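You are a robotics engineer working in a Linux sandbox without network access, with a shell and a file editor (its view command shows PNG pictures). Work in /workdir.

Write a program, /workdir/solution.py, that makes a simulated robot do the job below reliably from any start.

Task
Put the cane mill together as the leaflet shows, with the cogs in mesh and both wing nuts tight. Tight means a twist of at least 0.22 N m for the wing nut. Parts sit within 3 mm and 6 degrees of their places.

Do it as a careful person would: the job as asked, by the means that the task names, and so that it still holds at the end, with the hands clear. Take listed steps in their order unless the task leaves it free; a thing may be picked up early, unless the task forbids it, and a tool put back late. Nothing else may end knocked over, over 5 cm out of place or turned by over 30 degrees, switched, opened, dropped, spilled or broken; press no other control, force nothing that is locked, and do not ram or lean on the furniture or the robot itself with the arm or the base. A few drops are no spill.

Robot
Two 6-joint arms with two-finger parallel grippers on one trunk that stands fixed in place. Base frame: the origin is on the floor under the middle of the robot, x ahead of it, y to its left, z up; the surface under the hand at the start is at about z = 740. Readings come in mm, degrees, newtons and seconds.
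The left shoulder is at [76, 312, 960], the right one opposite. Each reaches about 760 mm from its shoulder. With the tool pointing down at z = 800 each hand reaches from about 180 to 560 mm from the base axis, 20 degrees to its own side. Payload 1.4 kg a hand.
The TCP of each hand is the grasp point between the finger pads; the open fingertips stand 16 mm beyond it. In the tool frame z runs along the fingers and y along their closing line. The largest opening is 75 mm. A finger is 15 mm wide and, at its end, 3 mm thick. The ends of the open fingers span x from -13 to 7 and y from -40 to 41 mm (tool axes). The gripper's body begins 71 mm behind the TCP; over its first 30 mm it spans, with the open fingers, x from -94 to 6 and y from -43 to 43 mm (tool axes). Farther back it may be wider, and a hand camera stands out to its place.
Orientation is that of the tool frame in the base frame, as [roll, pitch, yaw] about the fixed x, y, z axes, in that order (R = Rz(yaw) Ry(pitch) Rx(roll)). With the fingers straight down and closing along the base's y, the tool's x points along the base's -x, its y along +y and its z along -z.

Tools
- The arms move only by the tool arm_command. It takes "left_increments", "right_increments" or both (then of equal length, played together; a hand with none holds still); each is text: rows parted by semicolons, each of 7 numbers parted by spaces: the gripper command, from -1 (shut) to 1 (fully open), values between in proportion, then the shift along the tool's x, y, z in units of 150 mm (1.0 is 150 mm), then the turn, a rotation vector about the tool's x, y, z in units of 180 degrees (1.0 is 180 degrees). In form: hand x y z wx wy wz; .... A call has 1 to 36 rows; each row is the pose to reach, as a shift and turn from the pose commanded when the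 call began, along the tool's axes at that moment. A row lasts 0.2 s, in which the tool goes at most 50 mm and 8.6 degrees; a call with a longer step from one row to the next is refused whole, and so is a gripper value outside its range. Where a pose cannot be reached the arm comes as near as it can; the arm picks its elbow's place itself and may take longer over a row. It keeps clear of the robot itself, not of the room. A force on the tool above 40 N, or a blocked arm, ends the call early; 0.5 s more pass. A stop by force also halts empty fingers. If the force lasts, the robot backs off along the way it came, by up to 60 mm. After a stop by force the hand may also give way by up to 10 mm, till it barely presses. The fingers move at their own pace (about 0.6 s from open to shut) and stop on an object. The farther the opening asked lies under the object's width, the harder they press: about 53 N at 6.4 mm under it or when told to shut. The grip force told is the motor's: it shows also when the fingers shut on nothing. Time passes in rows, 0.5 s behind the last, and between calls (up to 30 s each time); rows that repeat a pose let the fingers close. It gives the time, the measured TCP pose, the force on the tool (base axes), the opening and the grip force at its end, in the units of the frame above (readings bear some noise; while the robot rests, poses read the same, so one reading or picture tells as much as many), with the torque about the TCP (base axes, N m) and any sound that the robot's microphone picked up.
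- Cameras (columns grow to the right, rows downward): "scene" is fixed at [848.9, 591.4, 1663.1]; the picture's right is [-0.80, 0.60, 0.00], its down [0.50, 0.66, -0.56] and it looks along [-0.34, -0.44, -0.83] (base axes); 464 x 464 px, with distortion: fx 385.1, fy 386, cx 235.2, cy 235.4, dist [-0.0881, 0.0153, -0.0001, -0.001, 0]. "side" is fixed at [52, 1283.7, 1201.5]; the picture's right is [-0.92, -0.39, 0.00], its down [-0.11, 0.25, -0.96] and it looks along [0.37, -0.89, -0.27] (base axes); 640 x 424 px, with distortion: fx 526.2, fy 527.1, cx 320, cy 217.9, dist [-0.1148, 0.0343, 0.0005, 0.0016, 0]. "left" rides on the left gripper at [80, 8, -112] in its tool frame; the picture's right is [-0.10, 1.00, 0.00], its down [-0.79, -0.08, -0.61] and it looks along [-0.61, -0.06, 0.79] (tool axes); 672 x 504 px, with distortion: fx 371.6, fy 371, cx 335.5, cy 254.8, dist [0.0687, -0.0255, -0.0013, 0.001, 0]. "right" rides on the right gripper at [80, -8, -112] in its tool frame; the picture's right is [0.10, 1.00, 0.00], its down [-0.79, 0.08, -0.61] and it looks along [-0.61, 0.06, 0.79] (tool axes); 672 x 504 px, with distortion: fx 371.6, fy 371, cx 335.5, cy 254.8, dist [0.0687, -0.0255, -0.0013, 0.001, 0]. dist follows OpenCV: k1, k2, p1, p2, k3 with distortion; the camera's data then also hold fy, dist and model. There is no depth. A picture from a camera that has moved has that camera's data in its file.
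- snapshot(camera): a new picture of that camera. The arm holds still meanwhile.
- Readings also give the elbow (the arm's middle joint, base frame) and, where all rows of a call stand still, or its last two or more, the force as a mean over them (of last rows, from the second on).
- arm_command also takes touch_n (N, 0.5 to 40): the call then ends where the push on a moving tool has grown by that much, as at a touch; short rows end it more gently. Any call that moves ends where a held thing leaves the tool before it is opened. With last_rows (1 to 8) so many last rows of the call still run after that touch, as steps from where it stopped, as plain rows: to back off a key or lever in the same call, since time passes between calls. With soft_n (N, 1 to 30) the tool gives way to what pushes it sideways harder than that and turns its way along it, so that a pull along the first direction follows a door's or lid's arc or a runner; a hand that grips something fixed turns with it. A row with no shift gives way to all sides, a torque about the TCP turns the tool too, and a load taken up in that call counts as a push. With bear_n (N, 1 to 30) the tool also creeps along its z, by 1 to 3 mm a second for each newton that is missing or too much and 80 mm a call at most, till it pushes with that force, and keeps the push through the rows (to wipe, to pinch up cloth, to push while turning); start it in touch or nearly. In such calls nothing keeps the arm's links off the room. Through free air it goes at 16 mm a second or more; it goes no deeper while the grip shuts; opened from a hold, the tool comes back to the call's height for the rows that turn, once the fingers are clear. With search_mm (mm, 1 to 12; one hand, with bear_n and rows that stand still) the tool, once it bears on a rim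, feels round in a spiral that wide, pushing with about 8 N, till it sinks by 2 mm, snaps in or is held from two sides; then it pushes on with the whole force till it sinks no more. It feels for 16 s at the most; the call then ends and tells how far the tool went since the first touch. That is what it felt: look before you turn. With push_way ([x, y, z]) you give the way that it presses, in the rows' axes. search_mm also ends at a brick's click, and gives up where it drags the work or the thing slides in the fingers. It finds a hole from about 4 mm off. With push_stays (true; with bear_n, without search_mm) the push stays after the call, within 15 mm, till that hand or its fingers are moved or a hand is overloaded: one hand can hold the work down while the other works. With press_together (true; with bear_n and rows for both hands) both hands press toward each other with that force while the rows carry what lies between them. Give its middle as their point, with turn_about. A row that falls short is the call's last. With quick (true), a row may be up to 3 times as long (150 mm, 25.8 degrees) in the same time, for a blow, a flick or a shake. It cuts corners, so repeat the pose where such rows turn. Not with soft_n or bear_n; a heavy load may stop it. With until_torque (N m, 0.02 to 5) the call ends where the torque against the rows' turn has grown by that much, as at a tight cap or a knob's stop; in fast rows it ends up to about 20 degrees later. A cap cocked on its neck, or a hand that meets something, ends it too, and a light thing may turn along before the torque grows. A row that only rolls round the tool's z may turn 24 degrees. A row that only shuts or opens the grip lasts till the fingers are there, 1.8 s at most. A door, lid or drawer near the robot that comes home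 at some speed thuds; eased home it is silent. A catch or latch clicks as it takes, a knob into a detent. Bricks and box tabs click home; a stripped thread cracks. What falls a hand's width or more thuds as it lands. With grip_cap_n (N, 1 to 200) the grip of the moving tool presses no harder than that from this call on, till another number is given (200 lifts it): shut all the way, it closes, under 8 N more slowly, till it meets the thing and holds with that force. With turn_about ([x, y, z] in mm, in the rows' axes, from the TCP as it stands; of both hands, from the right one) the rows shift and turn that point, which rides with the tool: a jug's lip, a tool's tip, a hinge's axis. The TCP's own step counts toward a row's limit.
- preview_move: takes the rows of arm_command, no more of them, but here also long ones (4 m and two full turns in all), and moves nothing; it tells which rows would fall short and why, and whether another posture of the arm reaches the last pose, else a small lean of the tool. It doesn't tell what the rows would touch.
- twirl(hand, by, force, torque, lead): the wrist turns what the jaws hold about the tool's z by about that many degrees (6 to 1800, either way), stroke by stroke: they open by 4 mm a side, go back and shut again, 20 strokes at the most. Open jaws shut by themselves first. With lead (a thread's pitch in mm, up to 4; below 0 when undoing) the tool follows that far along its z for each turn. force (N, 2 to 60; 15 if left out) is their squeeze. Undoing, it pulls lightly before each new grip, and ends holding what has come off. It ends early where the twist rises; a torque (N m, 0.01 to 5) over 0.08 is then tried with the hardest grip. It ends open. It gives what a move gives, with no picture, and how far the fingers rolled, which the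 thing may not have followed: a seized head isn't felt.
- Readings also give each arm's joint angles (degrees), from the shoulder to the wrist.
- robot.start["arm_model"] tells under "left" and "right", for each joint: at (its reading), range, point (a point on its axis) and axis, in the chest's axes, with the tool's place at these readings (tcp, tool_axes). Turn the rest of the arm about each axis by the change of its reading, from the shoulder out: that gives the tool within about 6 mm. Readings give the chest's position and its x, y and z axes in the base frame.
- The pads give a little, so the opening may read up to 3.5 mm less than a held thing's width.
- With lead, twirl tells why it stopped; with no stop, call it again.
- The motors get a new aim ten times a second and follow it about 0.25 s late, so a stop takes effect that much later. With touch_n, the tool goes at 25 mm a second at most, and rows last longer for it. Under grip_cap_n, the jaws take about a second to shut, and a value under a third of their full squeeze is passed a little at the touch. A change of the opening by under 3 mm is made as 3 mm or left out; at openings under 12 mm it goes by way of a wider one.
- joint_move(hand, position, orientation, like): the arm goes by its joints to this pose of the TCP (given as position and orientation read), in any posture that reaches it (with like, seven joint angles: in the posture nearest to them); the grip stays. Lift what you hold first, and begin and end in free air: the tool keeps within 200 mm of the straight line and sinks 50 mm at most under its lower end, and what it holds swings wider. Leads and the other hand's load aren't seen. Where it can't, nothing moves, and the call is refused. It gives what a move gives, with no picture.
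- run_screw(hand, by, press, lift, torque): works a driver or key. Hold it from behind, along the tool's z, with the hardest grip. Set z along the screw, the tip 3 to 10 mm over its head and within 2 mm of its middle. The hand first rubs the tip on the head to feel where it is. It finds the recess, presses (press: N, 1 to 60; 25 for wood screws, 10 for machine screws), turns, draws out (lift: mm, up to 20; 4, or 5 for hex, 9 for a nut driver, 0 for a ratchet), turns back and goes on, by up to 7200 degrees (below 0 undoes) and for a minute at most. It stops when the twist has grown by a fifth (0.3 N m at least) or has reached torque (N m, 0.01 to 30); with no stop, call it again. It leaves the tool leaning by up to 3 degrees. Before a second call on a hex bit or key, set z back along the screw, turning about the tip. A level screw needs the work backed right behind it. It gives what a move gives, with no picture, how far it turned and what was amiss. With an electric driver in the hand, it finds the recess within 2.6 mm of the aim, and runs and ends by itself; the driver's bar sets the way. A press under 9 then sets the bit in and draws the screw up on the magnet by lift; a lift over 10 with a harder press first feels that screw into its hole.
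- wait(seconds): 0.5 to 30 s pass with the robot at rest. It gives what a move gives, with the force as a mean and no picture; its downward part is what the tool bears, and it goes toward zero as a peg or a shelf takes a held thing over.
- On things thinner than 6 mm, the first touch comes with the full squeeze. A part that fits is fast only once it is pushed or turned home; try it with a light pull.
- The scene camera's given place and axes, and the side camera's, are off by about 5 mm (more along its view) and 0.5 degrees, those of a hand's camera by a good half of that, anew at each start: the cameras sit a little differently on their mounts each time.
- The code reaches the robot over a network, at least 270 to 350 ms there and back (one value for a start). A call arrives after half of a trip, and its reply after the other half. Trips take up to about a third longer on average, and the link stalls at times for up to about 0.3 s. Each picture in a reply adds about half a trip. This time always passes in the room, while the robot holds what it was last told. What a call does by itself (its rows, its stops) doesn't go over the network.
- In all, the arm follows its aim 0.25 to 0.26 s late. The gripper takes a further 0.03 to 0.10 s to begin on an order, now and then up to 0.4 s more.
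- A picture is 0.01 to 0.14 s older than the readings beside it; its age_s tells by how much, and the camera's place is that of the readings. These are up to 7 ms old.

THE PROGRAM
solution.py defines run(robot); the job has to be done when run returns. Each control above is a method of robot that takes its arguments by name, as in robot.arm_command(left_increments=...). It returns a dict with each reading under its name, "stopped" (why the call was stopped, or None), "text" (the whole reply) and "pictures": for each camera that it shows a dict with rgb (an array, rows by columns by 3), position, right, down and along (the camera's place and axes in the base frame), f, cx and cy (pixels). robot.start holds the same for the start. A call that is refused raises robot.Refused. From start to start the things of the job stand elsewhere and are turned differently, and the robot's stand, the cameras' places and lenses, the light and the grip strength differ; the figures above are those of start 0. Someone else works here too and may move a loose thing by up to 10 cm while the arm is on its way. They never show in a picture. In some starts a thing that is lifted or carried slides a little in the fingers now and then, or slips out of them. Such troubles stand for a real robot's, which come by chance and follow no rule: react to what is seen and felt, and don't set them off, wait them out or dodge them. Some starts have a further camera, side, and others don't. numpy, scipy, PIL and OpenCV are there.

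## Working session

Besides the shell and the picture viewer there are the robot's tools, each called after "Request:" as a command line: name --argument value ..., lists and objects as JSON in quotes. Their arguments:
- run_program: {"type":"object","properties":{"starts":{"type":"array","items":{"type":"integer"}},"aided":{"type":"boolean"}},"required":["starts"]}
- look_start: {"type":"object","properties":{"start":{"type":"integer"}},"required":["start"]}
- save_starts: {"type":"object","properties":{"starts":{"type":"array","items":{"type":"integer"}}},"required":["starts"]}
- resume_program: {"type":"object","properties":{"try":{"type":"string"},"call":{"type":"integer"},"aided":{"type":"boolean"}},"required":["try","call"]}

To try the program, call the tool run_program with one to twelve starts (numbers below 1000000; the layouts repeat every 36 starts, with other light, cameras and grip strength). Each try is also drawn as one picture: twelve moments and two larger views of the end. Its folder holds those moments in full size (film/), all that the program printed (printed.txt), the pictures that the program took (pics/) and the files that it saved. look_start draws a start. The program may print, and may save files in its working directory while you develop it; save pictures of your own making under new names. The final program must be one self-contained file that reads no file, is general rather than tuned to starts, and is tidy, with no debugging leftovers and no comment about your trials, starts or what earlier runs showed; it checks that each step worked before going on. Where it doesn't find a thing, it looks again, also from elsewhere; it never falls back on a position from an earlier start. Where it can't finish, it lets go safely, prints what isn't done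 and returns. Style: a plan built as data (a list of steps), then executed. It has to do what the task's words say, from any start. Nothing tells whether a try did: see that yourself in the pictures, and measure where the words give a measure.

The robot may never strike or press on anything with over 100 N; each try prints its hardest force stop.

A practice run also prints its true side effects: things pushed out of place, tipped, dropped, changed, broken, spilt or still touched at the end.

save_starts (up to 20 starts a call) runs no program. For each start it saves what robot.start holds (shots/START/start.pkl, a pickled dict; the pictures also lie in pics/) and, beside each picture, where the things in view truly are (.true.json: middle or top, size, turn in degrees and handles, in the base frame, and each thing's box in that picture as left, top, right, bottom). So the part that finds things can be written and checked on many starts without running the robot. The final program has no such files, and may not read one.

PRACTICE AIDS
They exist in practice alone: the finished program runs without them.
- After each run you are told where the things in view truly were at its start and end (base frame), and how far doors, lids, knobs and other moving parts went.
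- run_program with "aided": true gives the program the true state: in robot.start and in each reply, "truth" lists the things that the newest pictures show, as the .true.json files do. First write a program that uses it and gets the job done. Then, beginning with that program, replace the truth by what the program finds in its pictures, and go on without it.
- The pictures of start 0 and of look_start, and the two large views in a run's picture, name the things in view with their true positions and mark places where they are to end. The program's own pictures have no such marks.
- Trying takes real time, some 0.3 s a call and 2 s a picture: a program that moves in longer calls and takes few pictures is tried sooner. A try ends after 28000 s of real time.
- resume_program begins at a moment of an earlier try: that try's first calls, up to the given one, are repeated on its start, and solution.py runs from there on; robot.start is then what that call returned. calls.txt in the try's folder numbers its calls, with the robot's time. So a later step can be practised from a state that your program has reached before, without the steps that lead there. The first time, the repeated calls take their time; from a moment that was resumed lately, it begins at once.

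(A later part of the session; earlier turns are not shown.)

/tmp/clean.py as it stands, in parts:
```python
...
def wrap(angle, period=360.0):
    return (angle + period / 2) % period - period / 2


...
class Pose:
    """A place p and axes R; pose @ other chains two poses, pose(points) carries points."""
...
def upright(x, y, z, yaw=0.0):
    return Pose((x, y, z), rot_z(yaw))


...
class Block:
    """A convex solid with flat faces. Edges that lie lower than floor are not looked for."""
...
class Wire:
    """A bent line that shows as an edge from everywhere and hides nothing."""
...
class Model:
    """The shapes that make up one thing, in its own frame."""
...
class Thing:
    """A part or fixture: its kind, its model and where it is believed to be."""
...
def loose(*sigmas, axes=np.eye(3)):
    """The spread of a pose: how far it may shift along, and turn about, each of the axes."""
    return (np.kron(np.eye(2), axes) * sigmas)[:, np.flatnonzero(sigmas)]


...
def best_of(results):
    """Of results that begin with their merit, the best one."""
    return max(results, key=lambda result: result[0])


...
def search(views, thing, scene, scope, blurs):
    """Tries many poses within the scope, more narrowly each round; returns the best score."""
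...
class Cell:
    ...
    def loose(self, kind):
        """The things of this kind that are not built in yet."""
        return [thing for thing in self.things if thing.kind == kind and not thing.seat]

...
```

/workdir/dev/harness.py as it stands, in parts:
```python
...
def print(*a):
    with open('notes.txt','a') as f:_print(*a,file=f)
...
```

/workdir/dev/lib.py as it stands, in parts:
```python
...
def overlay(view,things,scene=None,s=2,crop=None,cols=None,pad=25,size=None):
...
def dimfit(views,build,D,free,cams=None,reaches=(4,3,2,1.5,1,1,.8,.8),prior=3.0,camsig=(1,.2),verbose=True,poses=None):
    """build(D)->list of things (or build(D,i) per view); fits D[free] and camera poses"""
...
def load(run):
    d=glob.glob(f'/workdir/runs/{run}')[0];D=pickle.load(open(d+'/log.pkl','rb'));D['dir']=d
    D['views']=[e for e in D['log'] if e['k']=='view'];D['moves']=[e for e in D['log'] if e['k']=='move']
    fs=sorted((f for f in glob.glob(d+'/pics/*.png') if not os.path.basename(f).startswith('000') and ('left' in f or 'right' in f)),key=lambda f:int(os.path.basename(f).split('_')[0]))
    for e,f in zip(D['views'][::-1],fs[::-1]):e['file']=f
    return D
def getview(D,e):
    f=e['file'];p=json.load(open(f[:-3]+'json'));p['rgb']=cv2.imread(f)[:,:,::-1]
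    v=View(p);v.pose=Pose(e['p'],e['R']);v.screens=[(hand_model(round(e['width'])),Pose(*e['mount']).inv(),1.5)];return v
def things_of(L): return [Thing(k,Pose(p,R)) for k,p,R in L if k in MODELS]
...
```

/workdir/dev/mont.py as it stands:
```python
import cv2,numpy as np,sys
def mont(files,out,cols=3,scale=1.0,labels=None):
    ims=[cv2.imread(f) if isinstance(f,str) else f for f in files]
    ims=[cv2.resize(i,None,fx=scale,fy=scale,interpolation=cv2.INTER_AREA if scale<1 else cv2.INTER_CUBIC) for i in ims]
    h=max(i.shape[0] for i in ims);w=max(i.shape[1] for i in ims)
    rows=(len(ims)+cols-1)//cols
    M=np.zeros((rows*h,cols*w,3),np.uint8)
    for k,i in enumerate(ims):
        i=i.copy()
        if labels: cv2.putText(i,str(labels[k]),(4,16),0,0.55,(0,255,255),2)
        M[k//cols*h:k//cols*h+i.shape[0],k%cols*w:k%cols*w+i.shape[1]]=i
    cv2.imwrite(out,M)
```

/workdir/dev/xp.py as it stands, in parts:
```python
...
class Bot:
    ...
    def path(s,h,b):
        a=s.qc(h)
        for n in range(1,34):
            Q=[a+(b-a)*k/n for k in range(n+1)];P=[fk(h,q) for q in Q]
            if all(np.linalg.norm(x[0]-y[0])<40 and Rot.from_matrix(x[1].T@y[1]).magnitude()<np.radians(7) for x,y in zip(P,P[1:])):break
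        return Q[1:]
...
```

```bash
cd /workdir/runs; for s in 104 105; do echo == $s; grep -v ' slide \| far \| near \|aimed\|sunk\|pressed\|staged\| home ' 030_start$s/notes.txt | cut -c1-200; done
```

```text
== 104
    36 96 square end 0.3 0.3 0.5 [ 2.6 -2.   0.2 -0.1  0.   5.9]
    38 100 square end 0.7 0.6 1.1 [ 1.8 -1.2  1.2 -0.3 -0.   8.9]
    38 100 strainer
    38 100 shove [ 651.7 -353.5  737.6] [ 676.1 -370.4  766.1] [-63.   22.9   0. ]
    50 155 examined strainer 0.6 [ 620.  -319.4  740. ] 3.8 [0.1 0.  1. ] 0.6 0.4 60.3 1.0 60.1 5.0 59.1 180.0 55.6 90.0
strainer: the strainer lies so that no hand gets at it
    50 155 strainer
    54 192 examined strainer 0.9 [ 624.5 -320.3  735.3] 0.2 [0. 0. 1.] 0.6 0.4 80.2 0.0 78.9 0.0 77.1 2.0 65.3 102.0
strainer: the strainer lies so that no hand gets at it
    54 192 strainer
    58 230 examined strainer 0.8 [ 625.3 -319.6  738.1] 0.2 [-0. -0.  1.] 0.6 0.4 81.1 0.0 78.5 0.0 66.0 179.0 64.0 0.0
strainer: the strainer lies so that no hand gets at it
    58 230 strainer
    62 268 examined strainer 0.8 [ 623.5 -320.2  736.3] 0.3 [0. 0. 1.] 0.6 0.4 83.2 0.0 76.3 0.0 73.4 0.0 70.5 180.0
strainer: the strainer lies so that no hand gets at it
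    62 268 strainer
    66 306 examined strainer 0.9 [ 623.7 -320.   736. ] 0.4 [0. 0. 1.] 0.6 0.4 87.7 0.0 82.1 0.0 81.4 0.0 74.8 179.0
strainer: the strainer lies so that no hand gets at it
    66 306 left lower bush
    66 306 shove [436.  395.7 739.3] [460.4 386.8 760.3] [-63.   22.9   0. ]
    76 359 examined bush 1.2 [390.  425.7 737.8] 0.4 [-0. -0.  1.] 0.8 0.8 109.0 1.0 108.7 1.0 79.2 67.0 77.6 45.0
    76 359 shove [390.  425.7 737.8] [416.  425.7 758.7] [-32.   0.   0.]
    86 413 examined bush 1.1 [367.  428.2 739.1] 0.5 [-0. -0.  1.] 0.7 0.7 80.2 1.0 79.1 1.0 69.9 52.0 68.2 0.0
    86 413 shove [367.  428.2 739.1] [368.4 401.2 759.5] [-11.6  66.    0. ]
    96 467 examined bush 1.1 [353.3 482.  737.4] 0.6 [ 0. -0.  1.] 0.7 0.7 106.2 1.0 105.7 1.0 76.4 67.0 75.7 43.0
    96 467 shove [353.3 482.  737.4] [333.4 465.2 758.4] [24.5 20.6  0. ]
    106 522 examined bush 1.1 [373.4 496.5 736.7] 0.6 [ 0. -0.  1.] 0.7 0.8 105.4 1.0 105.2 1.0 80.4 68.0 79.9 67.0
    106 522 shove [373.4 496.5 736.7] [396.4 494.6 764.6] [-32.   0.   0.]
    116 574 examined bush 1.1 [351.3 499.3 737.5] 0.6 [ 0. -0.  1.] 0.7 0.6 106.3 1.0 106.3 1.0 84.4 0.0 75.3 67.0
    116 574 shove [351.3 499.3 737.5] [375.6 508.1 758.4] [-30.1 -10.9   0. ]
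    126 626 examined bush 1.2 [326.8 491.  738.3] 0.6 [ 0. -0.  1.] 0.7 0.7 110.1 1.0 108.9 1.0 82.8 45.0 80.7 50.0
    126 626 shove [326.8 491.  738.3] [302.8 482.1 759.2] [63.  22.9  0. ]
    136 681 examined bush 1.2 [378.  490.4 737.4] 0.5 [-0. -0.  1.] 0.8 0.9 117.0 1.0 116.7 1.0 86.8 39.0 83.5 67.0
    136 681 shove [378.  490.4 737.4] [397.9 473.6 758.3] [-51.3  43.1   0. ]
    146 734 examined bush 1.1 [331.3 522.1 738.1] 0.7 [ 0. -0.  1.] 0.7 0.8 107.8 1.0 107.0 1.0 78.8 67.0 76.6 67.0
    146 734 shove [331.3 522.1 738.1] [307.3 513.3 759. ] [30.1 10.9  0. ]
    156 788 examined bush 1.1 [356.7 523.1 737.9] 0.6 [-0. -0.  1.] 0.7 0.6 106.1 1.0 106.0 1.0 79.0 44.0 78.4 40.0
    156 788 shove [356.7 523.1 737.9] [380.9 514.2 758.9] [-30.1  10.9   0. ]
    166 842 examined bush 1.1 [336.9 534.3 738.2] 0.6 [ 0. -0.  1.] 0.7 0.7 104.0 1.0 103.9 1.0 75.9 44.0 75.2 46.0
left lower bush: the bush cannot be brought to its place
    166 842 left lower bush
    166 842 shove [336.9 534.3 738.2] [311.1 534.2 759.1] [32.  0.  0.]
    176 895 examined bush 1.1 [360.3 530.9 737.8] 0.5 [ 0. -0.  1.] 0.7 0.7 106.0 1.0 105.2 1.0 88.5 1.0 74.4 48.0
    176 895 shove [360.3 530.9 737.8] [364.9 505.2 758.8] [-11.6  66.    0. ]
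    186 948 examined bush 1.1 [335.7 577.6 737.5] 0.7 [ 0. -0.  1.] 0.6 0.7 100.7 1.0 99.8 2.0 75.2 53.0 73.6 67.0
    186 948 shove [335.7 577.6 737.5] [340.3 551.8 758.4] [-11.6  66.    0. ]
    196 1002 examined bush 1.0 [309.1 615.7 737.9] 0.8 [ 0. -0.  1.] 0.6 0.5 93.4 1.0 93.2 1.0 68.5 54.0 67.6 55.0
    196 1002 shove [309.1 615.7 737.9] [289.3 598.9 758.8] [24.5 20.6  0. ]
    206 1056 examined bush 1.1 [326.5 632.6 736.9] 0.6 [ 0. -0.  1.] 0.7 0.8 105.4 1.0 104.9 1.0 80.6 68.0 80.3 67.0
    206 1056 shove [326.5 632.6 736.9] [322.  658.1 765.2] [ 11.6 -66.    0. ]
    216 1109 examined bush 1.1 [352.2 593.2 738.2] 0.7 [ 0. -0.  1.] 0.8 0.8 107.9 1.0 107.4 1.0 77.9 49.0 76.7 49.0
    216 1109 shove [352.2 593.2 738.2] [365.3 570.5 759.1] [-33.5  58.    0. ]
    226 1163 examined bush 1.1 [317.9 634.2 737.7] 0.6 [ 0. -0.  1.] 0.6 0.8 103.8 1.0 103.5 1.0 78.6 66.0 75.4 54.0
    226 1163 shove [317.9 634.2 737.7] [305.  656.5 758.6] [ 33.5 -58.    0. ]
    236 1216 examined bush 1.1 [354.7 591.9 737.9] 0.5 [ 0. -0.  1.] 0.7 0.7 105.9 1.0 105.4 1.0 78.2 67.0 77.9 43.0
    236 1216 shove [354.7 591.9 737.9] [359.2 617.  758.8] [-11.6 -66.    0. ]
    246 1271 examined bush 1.1 [349.  533.4 737.9] 0.6 [ 0. -0.  1.] 0.7 0.6 105.9 1.0 105.2 1.0 75.1 67.0 74.3 45.0
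    246 1271 shove [349.  533.4 737.9] [329.3 549.9 758.8] [ 24.5 -20.6   0. ]
    256 1323 examined bush 1.2 [366.5 519.  737.8] 0.8 [ 0. -0.  1.] 0.7 0.8 112.3 1.0 105.5 1.0 105.2 1.0 80.2 67.0
    256 1323 shove [366.5 519.  737.8] [371.1 493.2 758.7] [-5.6 31.5  0. ]
    266 1375 examined bush 1.2 [359.8 539.  738.1] 0.6 [ 0. -0.  1.] 0.7 0.7 109.0 1.0 108.9 1.0 80.2 43.0 78.6 50.0
left lower bush: the bush cannot be brought to its place
real 2740 cpu 1353 MB 345
== 105
    36 96 square end 0.3 0.4 0.5 [-0.4 -2.1 -0.  -0.3  0.1  1.9]
    38 100 square end 0.6 0.8 1.2 [-1.1 -1.3  1.3 -0.2  0.   2.1]
    38 100 right roller
    38 100 plan True left 5.2 [ 5.2 -3.8 -7.7] 0.0 0.0 104.0
    48 122 took 11.3 [-0.3  0.1 -4.9] [0.5 0.1 0.1]
    49 128 LETTING FALL side roller [518.1  31.3 905.5]
!! heard thud
right roller: the side roller has slipped out of the fingers
    51 131 right roller
    53 134 sought [529.9  23.7 740. ]
    55 137 sought [552.4 121.1 740. ]
    57 143 sought [640. 150. 740.]
    59 149 sought [380. 150. 740.] 0.4 823.3 493.1 761.8 84.0
    62 158 sought [ 640. -150.  740.]
    64 163 sought [ 380. -150.  740.]
    67 171 sought [640. 430. 740.]
    69 175 sought [380. 430. 740.]
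    71 180 sought [ 640. -430.  740.]
    73 186 sought [ 380. -430.  740.]
    75 192 sought [640. 150. 740.]
    77 197 sought [380. 150. 740.]
    80 207 sought [ 640. -150.  740.]
    82 213 sought [ 380. -150.  740.] 0.5 461.8 177.1 773.2 0.0
    87 226 examined side roller -0.1 [465.  198.2 771.3] 26.7 [-0.2  0.4  0.9] 0.0 0.0 -7.4 84.0 -8.1 84.0 -8.2 83.0 -8.6 21.0
    89 234 sought [640. 430. 740.]
    91 239 sought [380. 430. 740.]
    93 245 sought [ 640. -430.  740.]
    95 251 sought [ 380. -430.  740.]
right roller: the side roller is nowhere to be seen
    95 251 right roller
    97 258 sought [529.9  23.7 740. ] 0.3 705.8 20.9 739.1 0.1
    101 265 examined side roller 0.3 [703.9  20.9 739.6] 0.3 [0. 0. 1.] 0.2 0.1 29.8 1.0 14.0 82.0 12.6 79.0 10.5 82.0
    103 273 sought [552.4 121.1 740. ]
    105 276 sought [640. 150. 740.]
    107 282 sought [380. 150. 740.]
    110 291 sought [ 640. -150.  740.] 0.4 857.4 530.5 758.2 84.0
    113 299 sought [ 380. -150.  740.]
    116 307 sought [640. 430. 740.]
    118 313 sought [380. 430. 740.]
    120 318 sought [ 640. -430.  740.]
    122 322 sought [ 380. -430.  740.]
    124 327 sought [640. 150. 740.]
    126 331 sought [380. 150. 740.]
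    129 340 sought [ 640. -150.  740.]
    131 346 sought [ 380. -150.  740.]
    134 354 sought [640. 430. 740.] 0.4 874.0 593.4 760.0 84.0
    136 358 sought [380. 430. 740.]
    138 363 sought [ 640. -430.  740.]
    140 367 sought [ 380. -430.  740.]
right roller: the side roller is nowhere to be seen
    140 367 right roller
    142 372 sought [529.9  23.7 740. ]
    144 376 sought [552.4 121.1 740. ]
    146 381 sought [640. 150. 740.]
    148 387 sought [380. 150. 740.]
    151 398 sought [ 640. -150.  740.]
    153 403 sought [ 380. -150.  740.] 0.5 519.4 201.5 793.8 84.0
    158 418 examined side roller 0.0 [455.6 215.5 745.5] 1.2 [-0. -0.  1.] 0.0 0.0 -6.1 84.0 -12.4 71.0 -27.7 58.0 -29.4 73.0
    160 428 sought [640. 430. 740.]
    162 433 sought [380. 430. 740.]
    164 440 sought [ 640. -430.  740.]
    166 444 sought [ 380. -430.  740.]
    168 449 sought [640. 150. 740.]
    170 455 sought [380. 150. 740.] 0.4 445.6 -323.9 760.1 84.0
    175 469 examined side roller -0.1 [ 483.1 -327.4  760.7] 83.4 [0.2 1.  0.1] 0.0 0.0 -10.8 0.0 -12.3 85.0 -12.3 84.0 -12.9 83.0
    177 477 sought [ 640. -150.  740.]
    179 482 sought [ 380. -150.  740.]
    182 489 sought [640. 430. 740.]
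    184 494 sought [380. 430. 740.]
    186 498 sought [ 640. -430.  740.]
    188 503 sought [ 380. -430.  740.]
right roller: the side roller is nowhere to be seen
    188 503 right roller
    190 509 sought [529.9  23.7 740. ] 0.4 702.1 21.9 739.3 0.1
    194 517 examined side roller 0.3 [701.7  21.1 739.6] 1.1 [-0.  0.  1.] 0.2 0.2 34.0 1.0 9.7 66.0 7.5 84.0 5.8 84.0
    196 525 sought [552.4 121.1 740. ]
    198 529 sought [640. 150. 740.]
    200 535 sought [380. 150. 740.]
    203 545 sought [ 640. -150.  740.] 0.5 897.8 482.7 760.7 84.0
    206 554 sought [ 380. -150.  740.]
    209 562 sought [640. 430. 740.]
    211 567 sought [380. 430. 740.]
    213 572 sought [ 640. -430.  740.]
    215 578 sought [ 380. -430.  740.]
    217 584 sought [640. 150. 740.]
    219 588 sought [380. 150. 740.]
    222 597 sought [ 640. -150.  740.]
    224 602 sought [ 380. -150.  740.]
    227 609 sought [640. 430. 740.]
    229 615 sought [380. 430. 740.]
    231 620 sought [ 640. -430.  740.]
    233 624 sought [ 380. -430.  740.]
right roller: the side roller is nowhere to be seen
    233 624 right post
    233 624 plan True left 10.2 [ 7.7 -0.1 -6.4] 0.0 0.0 56.0
    243 645 took 29.5 [-0.3 -0.3 -2.1] [0.1 0.  0.3]
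    244 648 LETTING FALL post [567.5 286.5 926.7]
!! heard thud
right post: the post has slipped out of the fingers
    246 652 right post
    248 656 sought [569.8 286.3 740. ] 0.6 622.0 259.6 752.7 90.2
    252 664 examined post 1.2 [623.6 256.7 749.4] 90.0 [1.  0.3 0. ] 1.0 0.8 120.9 90.0 120.8 90.0 120.8 90.0 120.7 90.0
    252 664 shove [623.6 256.7 749.4] [680.8 242.4 767.6] [-79.9  29.1   0. ]
    262 700 examined post 1.2 [583.8 286.9 750.5] 90.0 [1. 0. 0.] 0.9 0.9 90.3 90.0 83.0 92.0 82.6 86.0 77.3 91.0
    262 700 shove [583.8 286.9 750.5] [689.1 294.7 768.8] [-85.   0.   0.]
    272 743 examined post 1.1 [600.  292.2 751. ] 89.9 [-1.  -0.1  0. ] 0.9 0.6 110.9 90.0 110.8 90.0 110.7 90.0 108.2 90.0
    272 743 plan False left 29.8 [ 1.5 -0.9 -9.8] 0.0 0.0 41.0
    283 773 took 29.5 [ 1.2 -0.1 -1.5] [ 0.  -0.   0.7]
    287 787 down [-1.7 -2.3 -2. ] [-0.5  0.   0.1] F [-1.5 -0.3  5.2]
    294 801 examined post 1.2 [383.1  21.8 749.3] 90.6 [-0.9  0.5 -0. ] 0.9 0.9 117.6 90.0 117.6 91.0 117.6 90.0 117.5 90.0
    294 801 rests True [-2.2  2.7 -5.7 -0.6 -0.3  0.5]
    294 801 plan True right 21.4 [ 8.2 -0.1 -5.7] 0.0 0.0 60.0
    305 832 took 29.5 [ 0.2  0.1 -2.8] [0.4 0.  0.4]
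    313 852 looked [ -2.4  -1.6 123.5] [0.5 0.1 0.5] F [-1.6  0.   0.9]
    323 873 left [-0.4 -0.7 -0.3 -0.2  0.2  0.1] 0.6 0.4 0.4 0.1 0.5 0.3
    323 873 guide
    323 873 plan True right 7.0 [ 4.2 -0.1 -9.1] 0.0 0.0 48.0
    335 897 took 65.4 [-0.1  0.8 -2.2] [ 0.   1.3 -3.9]
    337 906 LETTING FALL guide [ 596.2 -329.4  848.4]
guide: the guide has slipped out of the fingers
    339 909 guide
    343 916 examined guide 1.3 [ 594.4 -331.   735.6] 0.7 [0. 0. 1.] 0.9 0.8 122.6 1.0 122.6 1.0 115.7 1.0 97.0 89.0
    343 916 plan True right 6.6 [ 4.2 -0.1 -9.1] 0.0 0.0 48.0
    354 944 took 65.4 [-0.9 -0.4 -1.7] [ 0.   2.3 -4.8]
    361 963 looked [-1.  -1.1 21.1] [0.1 0.  0.2] F [-1.8 -2.4 -0.1]
    369 978 left [ 1.   0.3 -0.4  0.3 -0.9  0.7] 0.6 0.3 0.2 0.3 0.6 0.2
    369 978 left lower bush
    369 978 plan True left 3.8 [ 2.4 -0.9 -9.7] 0.0 0.0 17.0
    379 1009 LETTING FALL bush [445.4 437.8 766.9]
left lower bush: the bush has slipped out of the fingers
    382 1014 left lower bush
    387 1028 examined bush 1.0 [437.1 434.8 753.5] 85.7 [-0.9 -0.4  0.1] 0.8 0.8 93.2 88.0 73.4 67.0 73.0 66.0 72.1 91.0
    387 1028 plan False left 15.3 [ 3.3  3.8 -8.7] 0.0 0.0 17.0
    397 1071 took 26.5 [ 0.6 -0.1 -2.3] [-0.9  0.3 -0.1]
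    401 1087 down [-0.5 -0.5 -0.3] [ 0.   0.1 -0. ] F [-1.   0.6  3.8]
    407 1101 examined bush 1.2 [365.6  38.3 739.2] 0.4 [-0.  0.  1.] 0.8 0.8 111.6 1.0 111.3 1.0 79.0 47.0 76.4 48.0
    407 1101 rests True [ -0.6   2.7  -3.6   4.5 -21.4 -73.9]
    407 1101 plan True left 3.8 [ 2.4 -0.9 -9.7] 0.0 0.0 17.0
    417 1139 took 26.7 [ 0.3  0.  -1.5] [-0.9 -0.2  0.4]
    425 1158 looked [ 1.1 -1.  20.7] [-0.3  0.3 -0.1] F [ 2.9 -1.1 -0.2]
    432 1170 left [-0.1  0.2 -0.1 -0.   0.6 -0. ] 0.7 0.1 0.2 0.2 0.6 0.2
real 1661 cpu 276 MB 361
```

```bash
cd /workdir/runs; for s in 106 107; do echo == $s; grep -v ' slide \|aimed\|sunk\|pressed\|staged\| home ' 030_start$s/notes.txt | cut -c1-200; done
```

```text
== 106
    36 97 square end 0.4 0.3 0.1 [ 1.6 -3.9  0.2 -0.5  0.1  3.9]
    38 100 square end 1.1 0.5 0.4 [ 1.6 -2.7  0.7 -0.4 -0.1  1.4]
    38 100 right wing nut
    38 100 plan True right 10.6 [ 1.4  4.  -9.1] 0.0 0.0 10.0
    40 106 far 0.5 [ 420.4 -413.9  740.9]
    42 109 near 0.5 [ 420.6 -413.   741.3]
    48 120 LETTING FALL wing nut [ 418.6 -412.5  746.7]
right wing nut: the wing nut has slipped out of the fingers
    51 126 right wing nut
    57 138 examined wing nut 0.8 [ 418.4 -415.5  740.5] 0.2 [ 0. -0.  1.] 0.3 0.3 75.3 0.0 72.5 180.0 71.2 180.0 69.4 0.0
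    57 138 plan True right 10.3 [ 1.4  4.  -9.1] 0.0 0.0 10.0
    59 151 far 0.6 [ 419.3 -415.   740.9]
    61 154 near 0.5 [ 419.2 -414.2  741.6]
    68 168 took 16.0 [-0.8 -0.7 -0.9] [-0.2 -0.  -1.2]
    72 183 down [ 5.6 -4.7  0.8] [-0.8 -0.9 -0.3] F [-1.6 -2.   7. ]
    75 186 rests True [-4.4 -4.2  1.2  0.  -0.   0.2]
    75 186 ENOUGH right wing nut
    75 186 crank
    75 186 plan False right 14.5 [  0.   0. -10.] 0.0 0.0 22.5
    78 198 far 0.6 [ 503.1 -267.2  734.7]
    80 200 near 0.6 [ 503.2 -265.8  736.1]
    86 212 took 25.8 [ 0.4 -0.4 -2.7] [ 0.  -0.7  1. ]
    87 216 LETTING FALL crank [ 435.3 -213.7  880.5]
!! heard thud
crank: the crank has slipped out of the fingers
    89 219 crank
    91 221 sought [ 436.1 -213.4  740. ] 0.6 425.7 -238.3 736.5 0.2
    95 232 examined crank 1.2 [ 426.  -238.5  733.7] 1.3 [-0. -0.  1.] 0.8 0.8 120.2 1.0 120.2 1.0 114.5 1.0 114.4 1.0
    95 232 plan True right 14.4 [ 7.1  0.  -7.1] 0.0 0.0 22.5
    97 252 far 0.4 [ 427.1 -234.   734.1]
    99 254 near 0.3 [ 427.5 -227.3  733.9]
    105 267 took 25.5 [-0.6 -0.5 -2.1] [-0.   0.1  1.1]
    108 278 down [ 2.9 -2.2 -2.9] [-0.3 -0.4 -0. ] F [-0.2 -0.4  1.4]
    111 282 rests True [-11.7  -2.   -0.    0.1  -0.4  -1.3]
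    111 282 ENOUGH crank
    111 282 grip
    111 282 plan True right 4.3 [ 4.3  2.5 -8.7] 0.0 0.0 26.0
    113 290 far 0.6 [ 493.4 -456.2  739.8]
    115 293 near 0.6 [ 493.7 -456.   739.7]
    121 304 LETTING FALL grip [ 495.6 -456.7  749.6]
    124 310 took 24.3 [ 0.4  0.2 -1.8] [ 0.3 -0.1  1.3]
    128 325 down [ 1.  -1.1  8.9] [ 0.1 -0.4  0.5] F [-1.2 -0.7  8.1]
    131 329 rests True [-1.1 -0.6  2.8  0.   0.   4.8]
    131 329 ENOUGH grip
    131 329 left wing nut
    131 329 plan True left 8.9 [ 3.1  1.5 -9.4] 0.0 0.0 10.0
    134 342 far -0.2 [354.6  38.1 740.6]
left wing nut: the wing nut is not where it was
    134 342 left wing nut
    138 350 examined wing nut -0.1 [336.9  39.2 752.9] 90.0 [1.  0.3 0. ] 0.0 0.0 -10.9 90.0 -10.9 90.0 -11.0 90.0 -11.8 90.0
    140 362 sought [354.6  38.1 740. ] 0.5 291.3 100.3 740.2 0.0 0.6 853.9 382.5 748.7 90.0 0.6 848.2 380.2 752.5 120.0 0.5 289.0 99.2 760.6 179.9
    144 374 examined wing nut 0.9 [291.3 100.9 740.7] 0.6 [-0. -0.  1.] 0.5 0.2 85.5 1.0 85.5 1.0 85.5 1.0 80.5 180.0
    144 374 plan True left 9.6 [ 3.1  1.5 -9.4] 0.0 0.0 10.0
    146 389 far 0.7 [292.   98.2 742.4]
    148 392 near 0.6 [291.7  97.5 742.2]
    154 404 took 16.0 [ 0.4 -0.4 -2.9] [ 0.1 -0.   0.2]
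    155 407 LETTING FALL wing nut [316.9  94.3 802.2]
left wing nut: the wing nut has slipped out of the fingers
    157 410 left wing nut
    161 417 examined wing nut 0.8 [315.2  96.9 740.9] 0.6 [-0. -0.  1.] 0.5 0.2 72.8 0.0 71.1 3.0 70.1 0.0 67.5 0.0
    161 417 plan True left 9.0 [ 2.3  1.1 -9.7] 0.0 0.0 10.0
    163 430 far 0.6 [315.6  94.1 742.1]
    165 433 near 0.5 [315.3  93.7 742.2]
    171 445 took 16.0 [-0.6  0.8 -1.6] [ 0.7 -0.   0.9]
    174 454 down [-3.1 -1.4  0.7] [-0.2  0.4  0.1] F [-1.6  2.   5.6]
    177 458 rests True [-1.9  3.2  2.  -0.  -0.   0.7]
    177 458 ENOUGH left wing nut
real 659 cpu 100 MB 339
== 107
    38 100 square end 0.7 0.4 0.3 [ 1.9 -1.5  0.2 -0.3  0.   2.1]
    40 104 square end 1.4 0.6 0.5 [ 1.7 -0.7  0.6 -0.3 -0.   1.8]
    40 104 beam
    40 104 plan False right 18.5 [ 0.   1.7 -9.8] 0.0 0.0 11.0
    42 111 far 0.8 [ 534.4 -159.8  738.8]
    44 114 near 0.8 [ 533.9 -159.1  738.8]
    50 126 took 43.7 [ 0.4  0.  -6.9] [-1.6  0.  -1.3]
    52 133 LETTING FALL beam [ 457.1 -100.9  909.5]
beam: the beam has slipped out of the fingers
    54 136 beam
    57 142 sought [460.4 -99.  740. ] 0.4 368.4 -172.3 739.9 0.0
    61 152 examined beam 0.6 [ 372.6 -169.   747.1] 19.5 [-0.3  0.   0.9] 0.4 0.3 43.7 15.0 40.0 12.0 38.8 3.0 34.8 1.0
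    61 152 plan False right 22.0 [  0.   0. -10.] 0.0 0.0 11.0
    63 160 far 0.4 [ 371.8 -168.4  750.4]
    65 162 near 0.4 [ 371.5 -168.8  751.4]
    71 175 took 44.0 [ 0.   0.5 -6.7] [-0.7 -0.  -1.1]
    74 184 down [-2.4  1.5  3.3] [0.2 0.7 0.1] F [-0.3 -1.6 -0.5]
    77 188 rests True [1.2 1.5 0.1 0.  0.  0.1]
    77 188 plan True left 16.4 [-0.1 -6.4 -7.7] 0.0 0.0 11.0
    81 205 far 0.2 [353.2  39.6 740. ]
beam: the beam is not where it was
    81 205 beam
    85 214 examined beam 0.8 [352.5  41.5 739.9] 0.3 [-0.  0.  1.] 0.6 0.5 71.9 0.0 71.8 0.0 65.8 0.0 60.6 1.0
    85 214 plan True left 17.4 [-0.1 -6.4 -7.7] -15.0 0.0 11.0
    87 224 far 0.1 [354.1  46.9 740.2]
beam: the beam is not where it was
    87 224 beam
    91 233 examined beam 0.7 [352.2  41.5 740.5] 0.2 [-0.  0.  1.] 0.6 0.5 72.5 0.0 69.1 0.0 66.7 0.0 55.6 1.0
    91 233 plan True left 17.0 [-0.1 -6.4 -7.7] -15.0 0.0 11.0
    93 243 far 0.1 [354.1  46.4 740.1]
beam: the beam is not where it was
    93 243 beam
    97 252 examined beam 0.7 [352.4  41.5 740. ] 0.1 [-0.  0.  1.] 0.6 0.5 68.6 0.0 68.4 0.0 66.4 0.0 66.4 0.0
    97 252 plan True left 17.3 [-0.1 -6.4 -7.7] -15.0 0.0 11.0
    99 263 far 0.1 [354.   46.8 739.9]
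beam: the beam is not where it was
    99 263 drive roller
    99 263 plan True left 4.8 [ 3.9 -1.5 -9.1] 0.0 0.0 106.0
    101 272 far 0.6 [501.8 243.9 743.2]
    103 275 near 0.6 [501.8 242.6 744. ]
    109 287 took 11.1 [ 1.3  0.2 -4.3] [-0.4  0.1 -1.7]
    110 291 LETTING FALL drive roller [490.7 154.5 929.6]
!! heard thud
drive roller: the drive roller has slipped out of the fingers
    112 295 drive roller
    114 298 sought [487.3 155.  740. ] 0.6 387.7 85.0 759.7 84.0
    118 306 examined drive roller 0.9 [388.   84.7 758.7] 83.7 [0.3 0.9 0.1] 0.6 0.6 89.1 84.0 89.0 84.0 69.8 89.0 69.5 89.0
    118 306 plan False left 36.9 [  0.7   0.6 -10. ] 0.0 0.0 48.0
    120 332 far 0.6 [388.3  82.8 759.4]
    122 334 near 0.6 [388.7  82.9 759.7]
    129 348 took 43.2 [ 0.   0.1 -3.3] [-1.2  0.4  0.1]
    134 361 down [-1.5 -2.1 14.3] [-0.5  0.3 -0.2] F [-2.2 -0.4  9.9]
    140 371 examined drive roller 0.9 [383.7 -19.8 772. ] 80.9 [-0.5  0.9  0.2] 0.5 0.6 94.1 81.0 71.3 85.0 70.4 77.0 68.1 85.0
    140 371 rests True [-1.5  4.2 11.4 -1.   8.3  1.4]
    140 371 plan True right 18.6 [ 5.   5.8 -6.4] 0.0 0.0 106.0
    143 389 far 0.6 [383.1 -20.5 773.3]
    145 392 near 0.6 [382.8 -19.8 774.1]
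    151 404 took 11.3 [ 0.5  0.4 -4.2] [ 0.1 -0.1 -0.3]
    155 418 down [ 7.9 10.2 17.8] [ 2.5 -2.4  1.5] F [-1.2  3.2  7.4]
    158 422 rests False [-4.2 10.9  0.   0.  -0.  -3.3]
drive roller: the drive roller has not stayed where it was set down
    159 424 drive roller
    164 438 examined drive roller 0.5 [437.5  31.  763.4] 72.3 [-0.9 -0.4  0.3] 0.5 0.5 41.6 84.0 39.4 84.0 38.7 85.0 38.3 58.0
    166 448 sought [365.8  50.9 740. ] 0.5 436.2 27.5 759.8 84.0
    171 463 examined drive roller 0.9 [437.4  26.8 757.7] 83.0 [-0.8 -0.6  0.1] 0.6 0.6 90.0 83.0 85.1 83.0 84.9 83.0 82.8 97.0
    171 463 plan True left 11.4 [ 7.5 -1.5 -6.4] 0.0 0.0 106.0
    174 482 far 0.5 [437.   22.7 760.3]
    176 484 near 0.5 [436.4  22.6 760.2]
    182 497 took 11.3 [ 0.  -0.9 -4.6] [ 0.3 -0.  -0.8]
    186 510 down [ 9.9 -2.8 17.3] [-1.  -2.5  0.2] F [-0.2  1.3  8.5]
    189 514 rests False [ 12.2 -13.9  -0.1  -0.   -0.    7. ]
drive roller: the drive roller has not stayed where it was set down
    189 514 drive roller
    194 526 examined drive roller 0.8 [415.1  49.8 756.9] 82.6 [-0.2 -1.   0.1] 0.6 0.6 69.3 82.0 51.9 84.0 51.3 84.0 50.0 84.0
    194 526 plan False left 26.0 [ 2.1 -2.  -9.6] 0.0 0.0 106.0
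    196 547 far 0.3 [424.3  48.8 758.1]
drive roller: the drive roller is not where it was
    196 547 drive roller
    201 563 examined drive roller 0.9 [413.3  41.6 758. ] 83.3 [-0.2 -1.   0.1] 0.5 0.6 84.6 83.0 84.6 83.0 67.9 84.0 63.3 87.0
    201 563 plan False left 26.2 [ 2.1 -2.  -9.6] 0.0 0.0 106.0
    204 591 far 0.5 [412.9  36.9 758.5]
    206 594 near 0.5 [412.7  36.5 758.5]
    211 605 took 11.6 [ 0.4 -0.3 -4.2] [-0.5  0.1 -0.5]
    214 612 down [-4.5 -3.4  0.7] [-0.7  0.8  0. ] F [ 0.  -0.4  3.7]
    222 634 examined drive roller 0.9 [331.8  -5.5 758.1] 83.3 [ 0.5 -0.9  0.1] 0.6 0.5 87.5 83.0 86.7 83.0 69.9 97.0 65.7 80.0
    222 634 rests True [-3.  10.5 -2.4 -0.9  0.2 -0.2]
    222 634 plan True right 13.1 [ 7.5 -1.5 -6.4] 0.0 0.0 106.0
    224 648 far 0.6 [329.1  -6.3 759.9]
    226 651 near 0.6 [330.1  -6.3 760.6]
    232 663 took 11.3 [ 0.6  0.  -4.3] [-0.4  0.1 -0.9]
    235 674 down [ 2.4  1.9 17.7] [ 1.1 -0.8  0.9] F [-0.6 -0.3  7.2]
      stopped it fell short []
    239 679 rests False [-4.4  1.  -2.6 -0.1  0.1 10.1]
drive roller: the drive roller has not stayed where it was set down
    239 679 right wing nut
    239 679 plan True right 10.8 [ 1.5  3.9 -9.1] 0.0 0.0 10.0
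    241 688 far 0.6 [ 421.8 -341.3  740.8]
    243 690 near 0.5 [ 421.5 -342.   741.9]
    249 702 took 15.7 [ 0.5  0.6 -1.8] [ 0.5 -0.  -0.2]
    250 704 LETTING FALL wing nut [ 421.2 -341.3  789.4]
right wing nut: the wing nut has slipped out of the fingers
    252 707 right wing nut
    256 716 examined wing nut 0.9 [ 420.4 -340.3  743. ] 0.3 [ 0. -0.  1.] 0.3 0.3 82.8 0.0 82.7 0.0 76.5 0.0 76.4 1.0
    256 716 plan True right 10.2 [ 1.5  3.9 -9.1] 0.0 0.0 10.0
    258 728 far 0.6 [ 421.4 -341.6  741.6]
    260 730 near 0.5 [ 420.9 -342.1  741.9]
    269 749 took 15.9 [ 0.4  0.9 -2.4] [ 0.3 -0.  -1.7]
    269 749 ENOUGH right wing nut
    269 749 left lower bush
    269 749 plan True left 3.9 [ 2.4 -0.9 -9.7] 0.0 0.0 17.0
    271 761 far 0.7 [399.8 351.  739.1]
    273 764 near 0.8 [400.3 350.3 738.9]
    279 776 took 26.5 [-0.4 -1.3 -1. ] [-1.1 -0.2 -0.9]
    280 782 LETTING FALL bush [438.1  87.9 890.7]
!! heard thud
left lower bush: the bush has slipped out of the fingers
    282 785 left lower bush
    284 787 sought [438.7  87.6 740. ] 0.4 382.2 83.3 740.0 0.0 0.4 369.0 83.7 754.0 90.0 0.6 371.8 83.2 748.4 66.9
    288 797 examined bush 1.0 [372.   83.1 747.8] 66.4 [ 0.9 -0.1  0.4] 0.8 0.7 97.8 66.0 95.7 67.0 92.6 68.0 91.5 67.0
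    288 797 plan True left 15.3 [ 8.1 -3.1 -5. ] 0.0 0.0 17.0
    290 808 far 0.6 [370.2  82.4 749.3]
    292 810 near 0.5 [370.2  81.4 749.2]
    299 825 took 25.9 [-0.4  0.4 -1.8] [-0.7  0.   1.7]
    306 841 looked [-1.5 -4.3 17.1] [-0.8  0.2 -0.1] F [ 0.  -0.3  0.9]
    316 860 left [-0.2  0.3  0.3 -0.3 -0.3  0. ] 0.6 0.2 0.2 0.1 0.5 0.2
real 1177 cpu 188 MB 356
```

```bash
cd /workdir/dev; python3 - <<'EOF'
from lib import *
D=load('030_start104')
for k,p,R in D['things']:print(k,p,round(Pose(p,R).yaw))
EOF
cat vw.py; cat /tmp/p4.py
```

```text
bed [515.45  24.75 774.  ] -91
leaflet [330. -78. 740.] 88
side roller [542.66 251.54 742.86] 19
drive roller [457.16 260.04 743.87] -11
side roller [367.75 273.02 744.09] 3
rack [455.85 261.53 740.  ] 173
post [534.23 481.29 736.47] 16
post [448.69 475.17 738.43] -32
beam [ 542.27 -168.71  740.  ] 12
guide [ 727.25 -326.4   737.25] -59
crank [ 489.25 -267.57  739.52] -9
grip [ 546.91 -343.89  740.5 ] 0
bush [593.38 403.28 739.52] 0
bush [517.54 344.53 738.82] 0
bush [531.87 404.07 738.94] 0
bush [660.14 351.96 738.5 ] 0
bush [359.82 538.97 738.1 ] -5
bush [466.55 338.66 739.33] 0
wing nut [ 455.55 -442.77  739.71] -76
wing nut [ 461.65 -345.12  739.94] 57
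from lib import *
D=load(sys.argv[1]);calls=[int(c) for c in sys.argv[2].split(',')];size=int(sys.argv[3]) if len(sys.argv)>3 else 448;ims=[]
for c in calls:
    e=min(D['views'],key=lambda e:abs(e['call']-c));v=getview(D,e);T=things_of(e['things'] or [])
    im=overlay(v,T,s=size/672) if T and len(sys.argv)<5 else cv2.resize(v.rgb[:,:,::-1],None,fx=size/672,fy=size/672,interpolation=cv2.INTER_AREA);cv2.putText(im,str(e['call']),(4,16),0,.5,(0,255,255),1);ims.append(im)
n=max(1,1400//size);ims+=[0*ims[0]]*(-len(ims)%n if len(ims)>n else 0)
cv2.imwrite('m0.png',np.vstack([np.hstack(ims[i:i+n]) for i in range(0,len(ims),n)]))
import sys;sys.path.insert(0,'/workdir/dev')
from lib import *
# run calls x,y,z radius_mm
D=load(sys.argv[1]);P=np.array(eval(sys.argv[3]),float);R=float(sys.argv[4]);ims=[]
for c in map(int,sys.argv[2].split(',')):
    e=min(D['views'],key=lambda e:abs(e['call']-c));v=getview(D,e);uv=v.project(P)[0];r=v.focal[0]*R/norm(P-v.pose.p)
    v.rgb=np.uint8(255*(v.rgb/255.)**.75);im=overlay(v,[],crop=(uv[0]-r,uv[1]-r,uv[0]+r,uv[1]+r),size=280)[::-1,::-1][:280,:280].copy();cv2.putText(im,f"{e['call']} d{norm(P-v.pose.p):.0f}",(4,16),0,.5,(0,255,255),1);ims.append(im)
ims+=[0*ims[0]]*(-len(ims)%5 if len(ims)>5 else 0)
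cv2.imwrite('/workdir/dev/m0.png',np.vstack([np.hstack(ims[i:i+5]) for i in range(0,len(ims),5)]))
```

View /workdir/runs/030_start105/film.png

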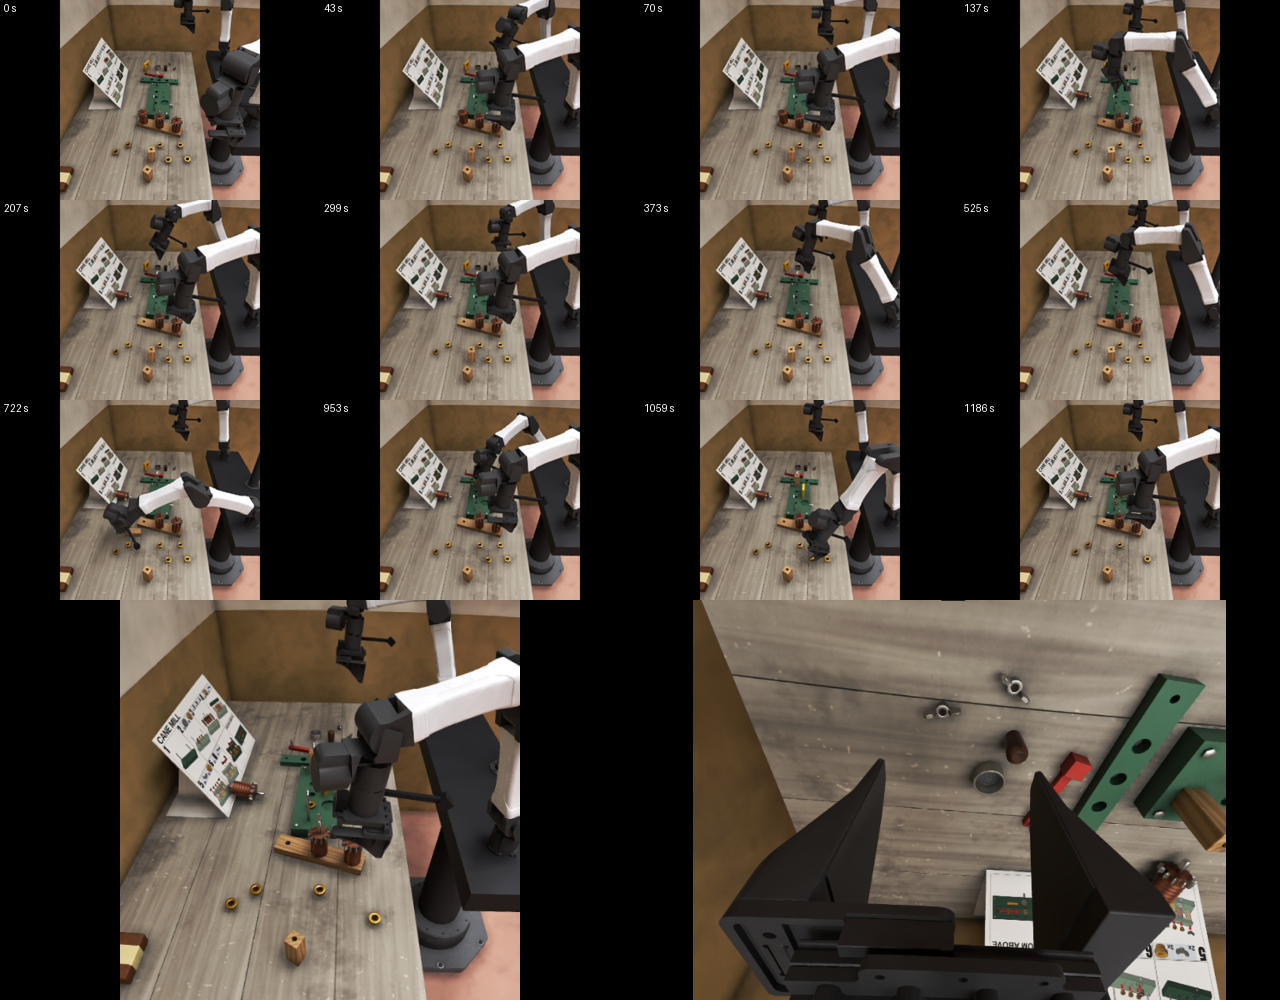

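```bash
cd /workdir/dev; cat > /tmp/l1.py <<'EOF'
import sys;sys.path.insert(0,'/workdir/dev')
from lib import *
ims=[]
for r,calls in (('030_start105',(53,55,57,97)),('030_start104',(2,4,6,8))):
    D=load(r);T=[t for t in things_of(D['things']) if t.kind in('leaflet','bed')];print([t.pose.p for t in T])
    for c in calls:
        e=min(D['views'],key=lambda e:abs(e['call']-c));v=getview(D,e);im=overlay(v,T,s=.7)[::-1,::-1].copy();cv2.putText(im,str(e['call']),(4,16),0,.5,(0,255,255),1);ims.append(im)
ims.append(0*ims[0])
cv2.imwrite('m0.png',np.vstack([np.hstack(ims[i:i+3]) for i in range(0,len(ims),3)]))
EOF
python3 /tmp/l1.py
```

```text
[array([521.25,  33.68, 774.  ]), array([810., -96., 740.])]
[array([515.45,  24.75, 774.  ]), array([330., -78., 740.])]
```

View /workdir/dev/m0.png

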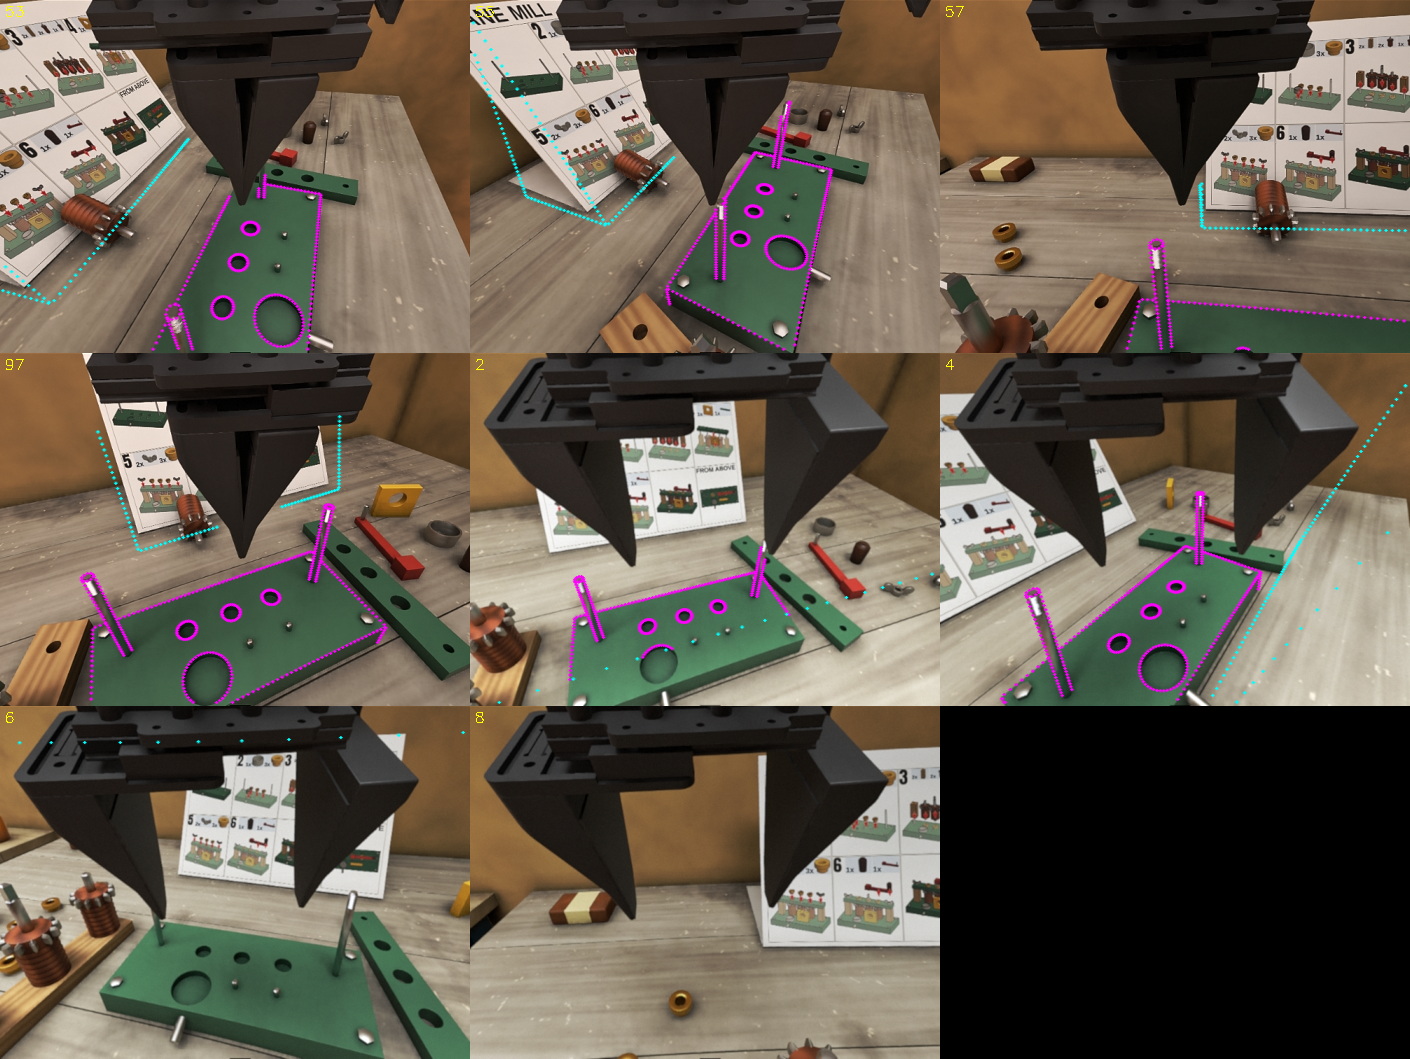

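```bash
cd /workdir/dev; cat > /tmp/l2.py <<'EOF'
import sys;sys.path.insert(0,'/workdir/dev')
from lib import *
def model(W,L,H):return Model(Block([(x,y,z) for x in(-W/2,W/2) for y,z in((0,0),(L,H),(L+5,0))],weight=0),Wire([(-W/2,0,0),(W/2,0,0),(W/2,L,H),(-W/2,L,H),(-W/2,0,0)],step=8))
ims=[]
for r in ('030_start105','030_start106','030_start107'):
    D=load(r);V=[getview(D,e) for e in D['views'][:16]];bed=Thing('bed',Pose(*D['bed']));T=[t for t in things_of(D['things']) if t.kind=='leaflet'][0]
    p=T.pose;p=upright(p.p[0]-40,p.p[1],740,wrap(p.yaw+90,180)-90)
    best=[]
    for W in(380,420):
      for L,H in((80,285),(130,265),(110,240)):
        t=Thing('leaflet',p,model(W,L,H));s=search(V,t,[],loose(40,40,0,0,0,8),(10,10,6,6,4));best.append((s,W,L,H,t.pose))
    s,W,L,H,p=best_of(best);print(r,s,W,L,H,p.p,p.yaw)
    Dm=dict(W=W,L=L,H=H,x=p.p[0],y=p.p[1],a=p.yaw)
    build=lambda d:[Thing('leaflet',upright(d['x'],d['y'],740,d['a']),Model(Block([(0,50,0),(1,50,0),(0,51,0),(0,50,1)],weight=0),Wire([(-d['W']/2,0,0),(d['W']/2,0,0),(d['W']/2,d['L'],d['H']),(-d['W']/2,d['L'],d['H']),(-d['W']/2,0,0)],step=8.13)))]
    dimfit(V,build,Dm,list(Dm),reaches=(20,15,12,10,8,6,4,3,3,2),prior=30)
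    ims+=[overlay(V[i],build(Dm),s=.52)[::-1,::-1] for i in (0,1,2,9)]
cv2.imwrite('m0.png',np.vstack([np.hstack(ims[i:i+4]) for i in range(0,len(ims),4)]))
EOF
python3 /tmp/l2.py
```

```text
030_start105 1.1568874186367393 420 130 265 [ 742.17 -101.98  740.  ] -86.00763055169523
med|res| 0.936 W=423.33(0.11) L=143.28(0.41) H=260.34(0.17) x=743.81(0.09) y=-102.54(0.06) a=-85.67(0.03)
030_start106 0.8735491069770651 420 130 265 [838.5  126.18 740.  ] -89.12130169912999
med|res| 1.588 W=422.87(0.28) L=121.81(1.00) H=254.49(0.16) x=834.03(0.17) y=128.30(0.16) a=-89.04(0.07)
030_start107 0.7794182024176071 380 80 285 [859.01 -39.37 740.  ] -107.16492923351154
med|res| 1.362 W=386.84(0.31) L=64.21(0.60) H=261.43(0.24) x=866.58(0.17) y=-43.38(0.17) a=-106.04(0.06)
```

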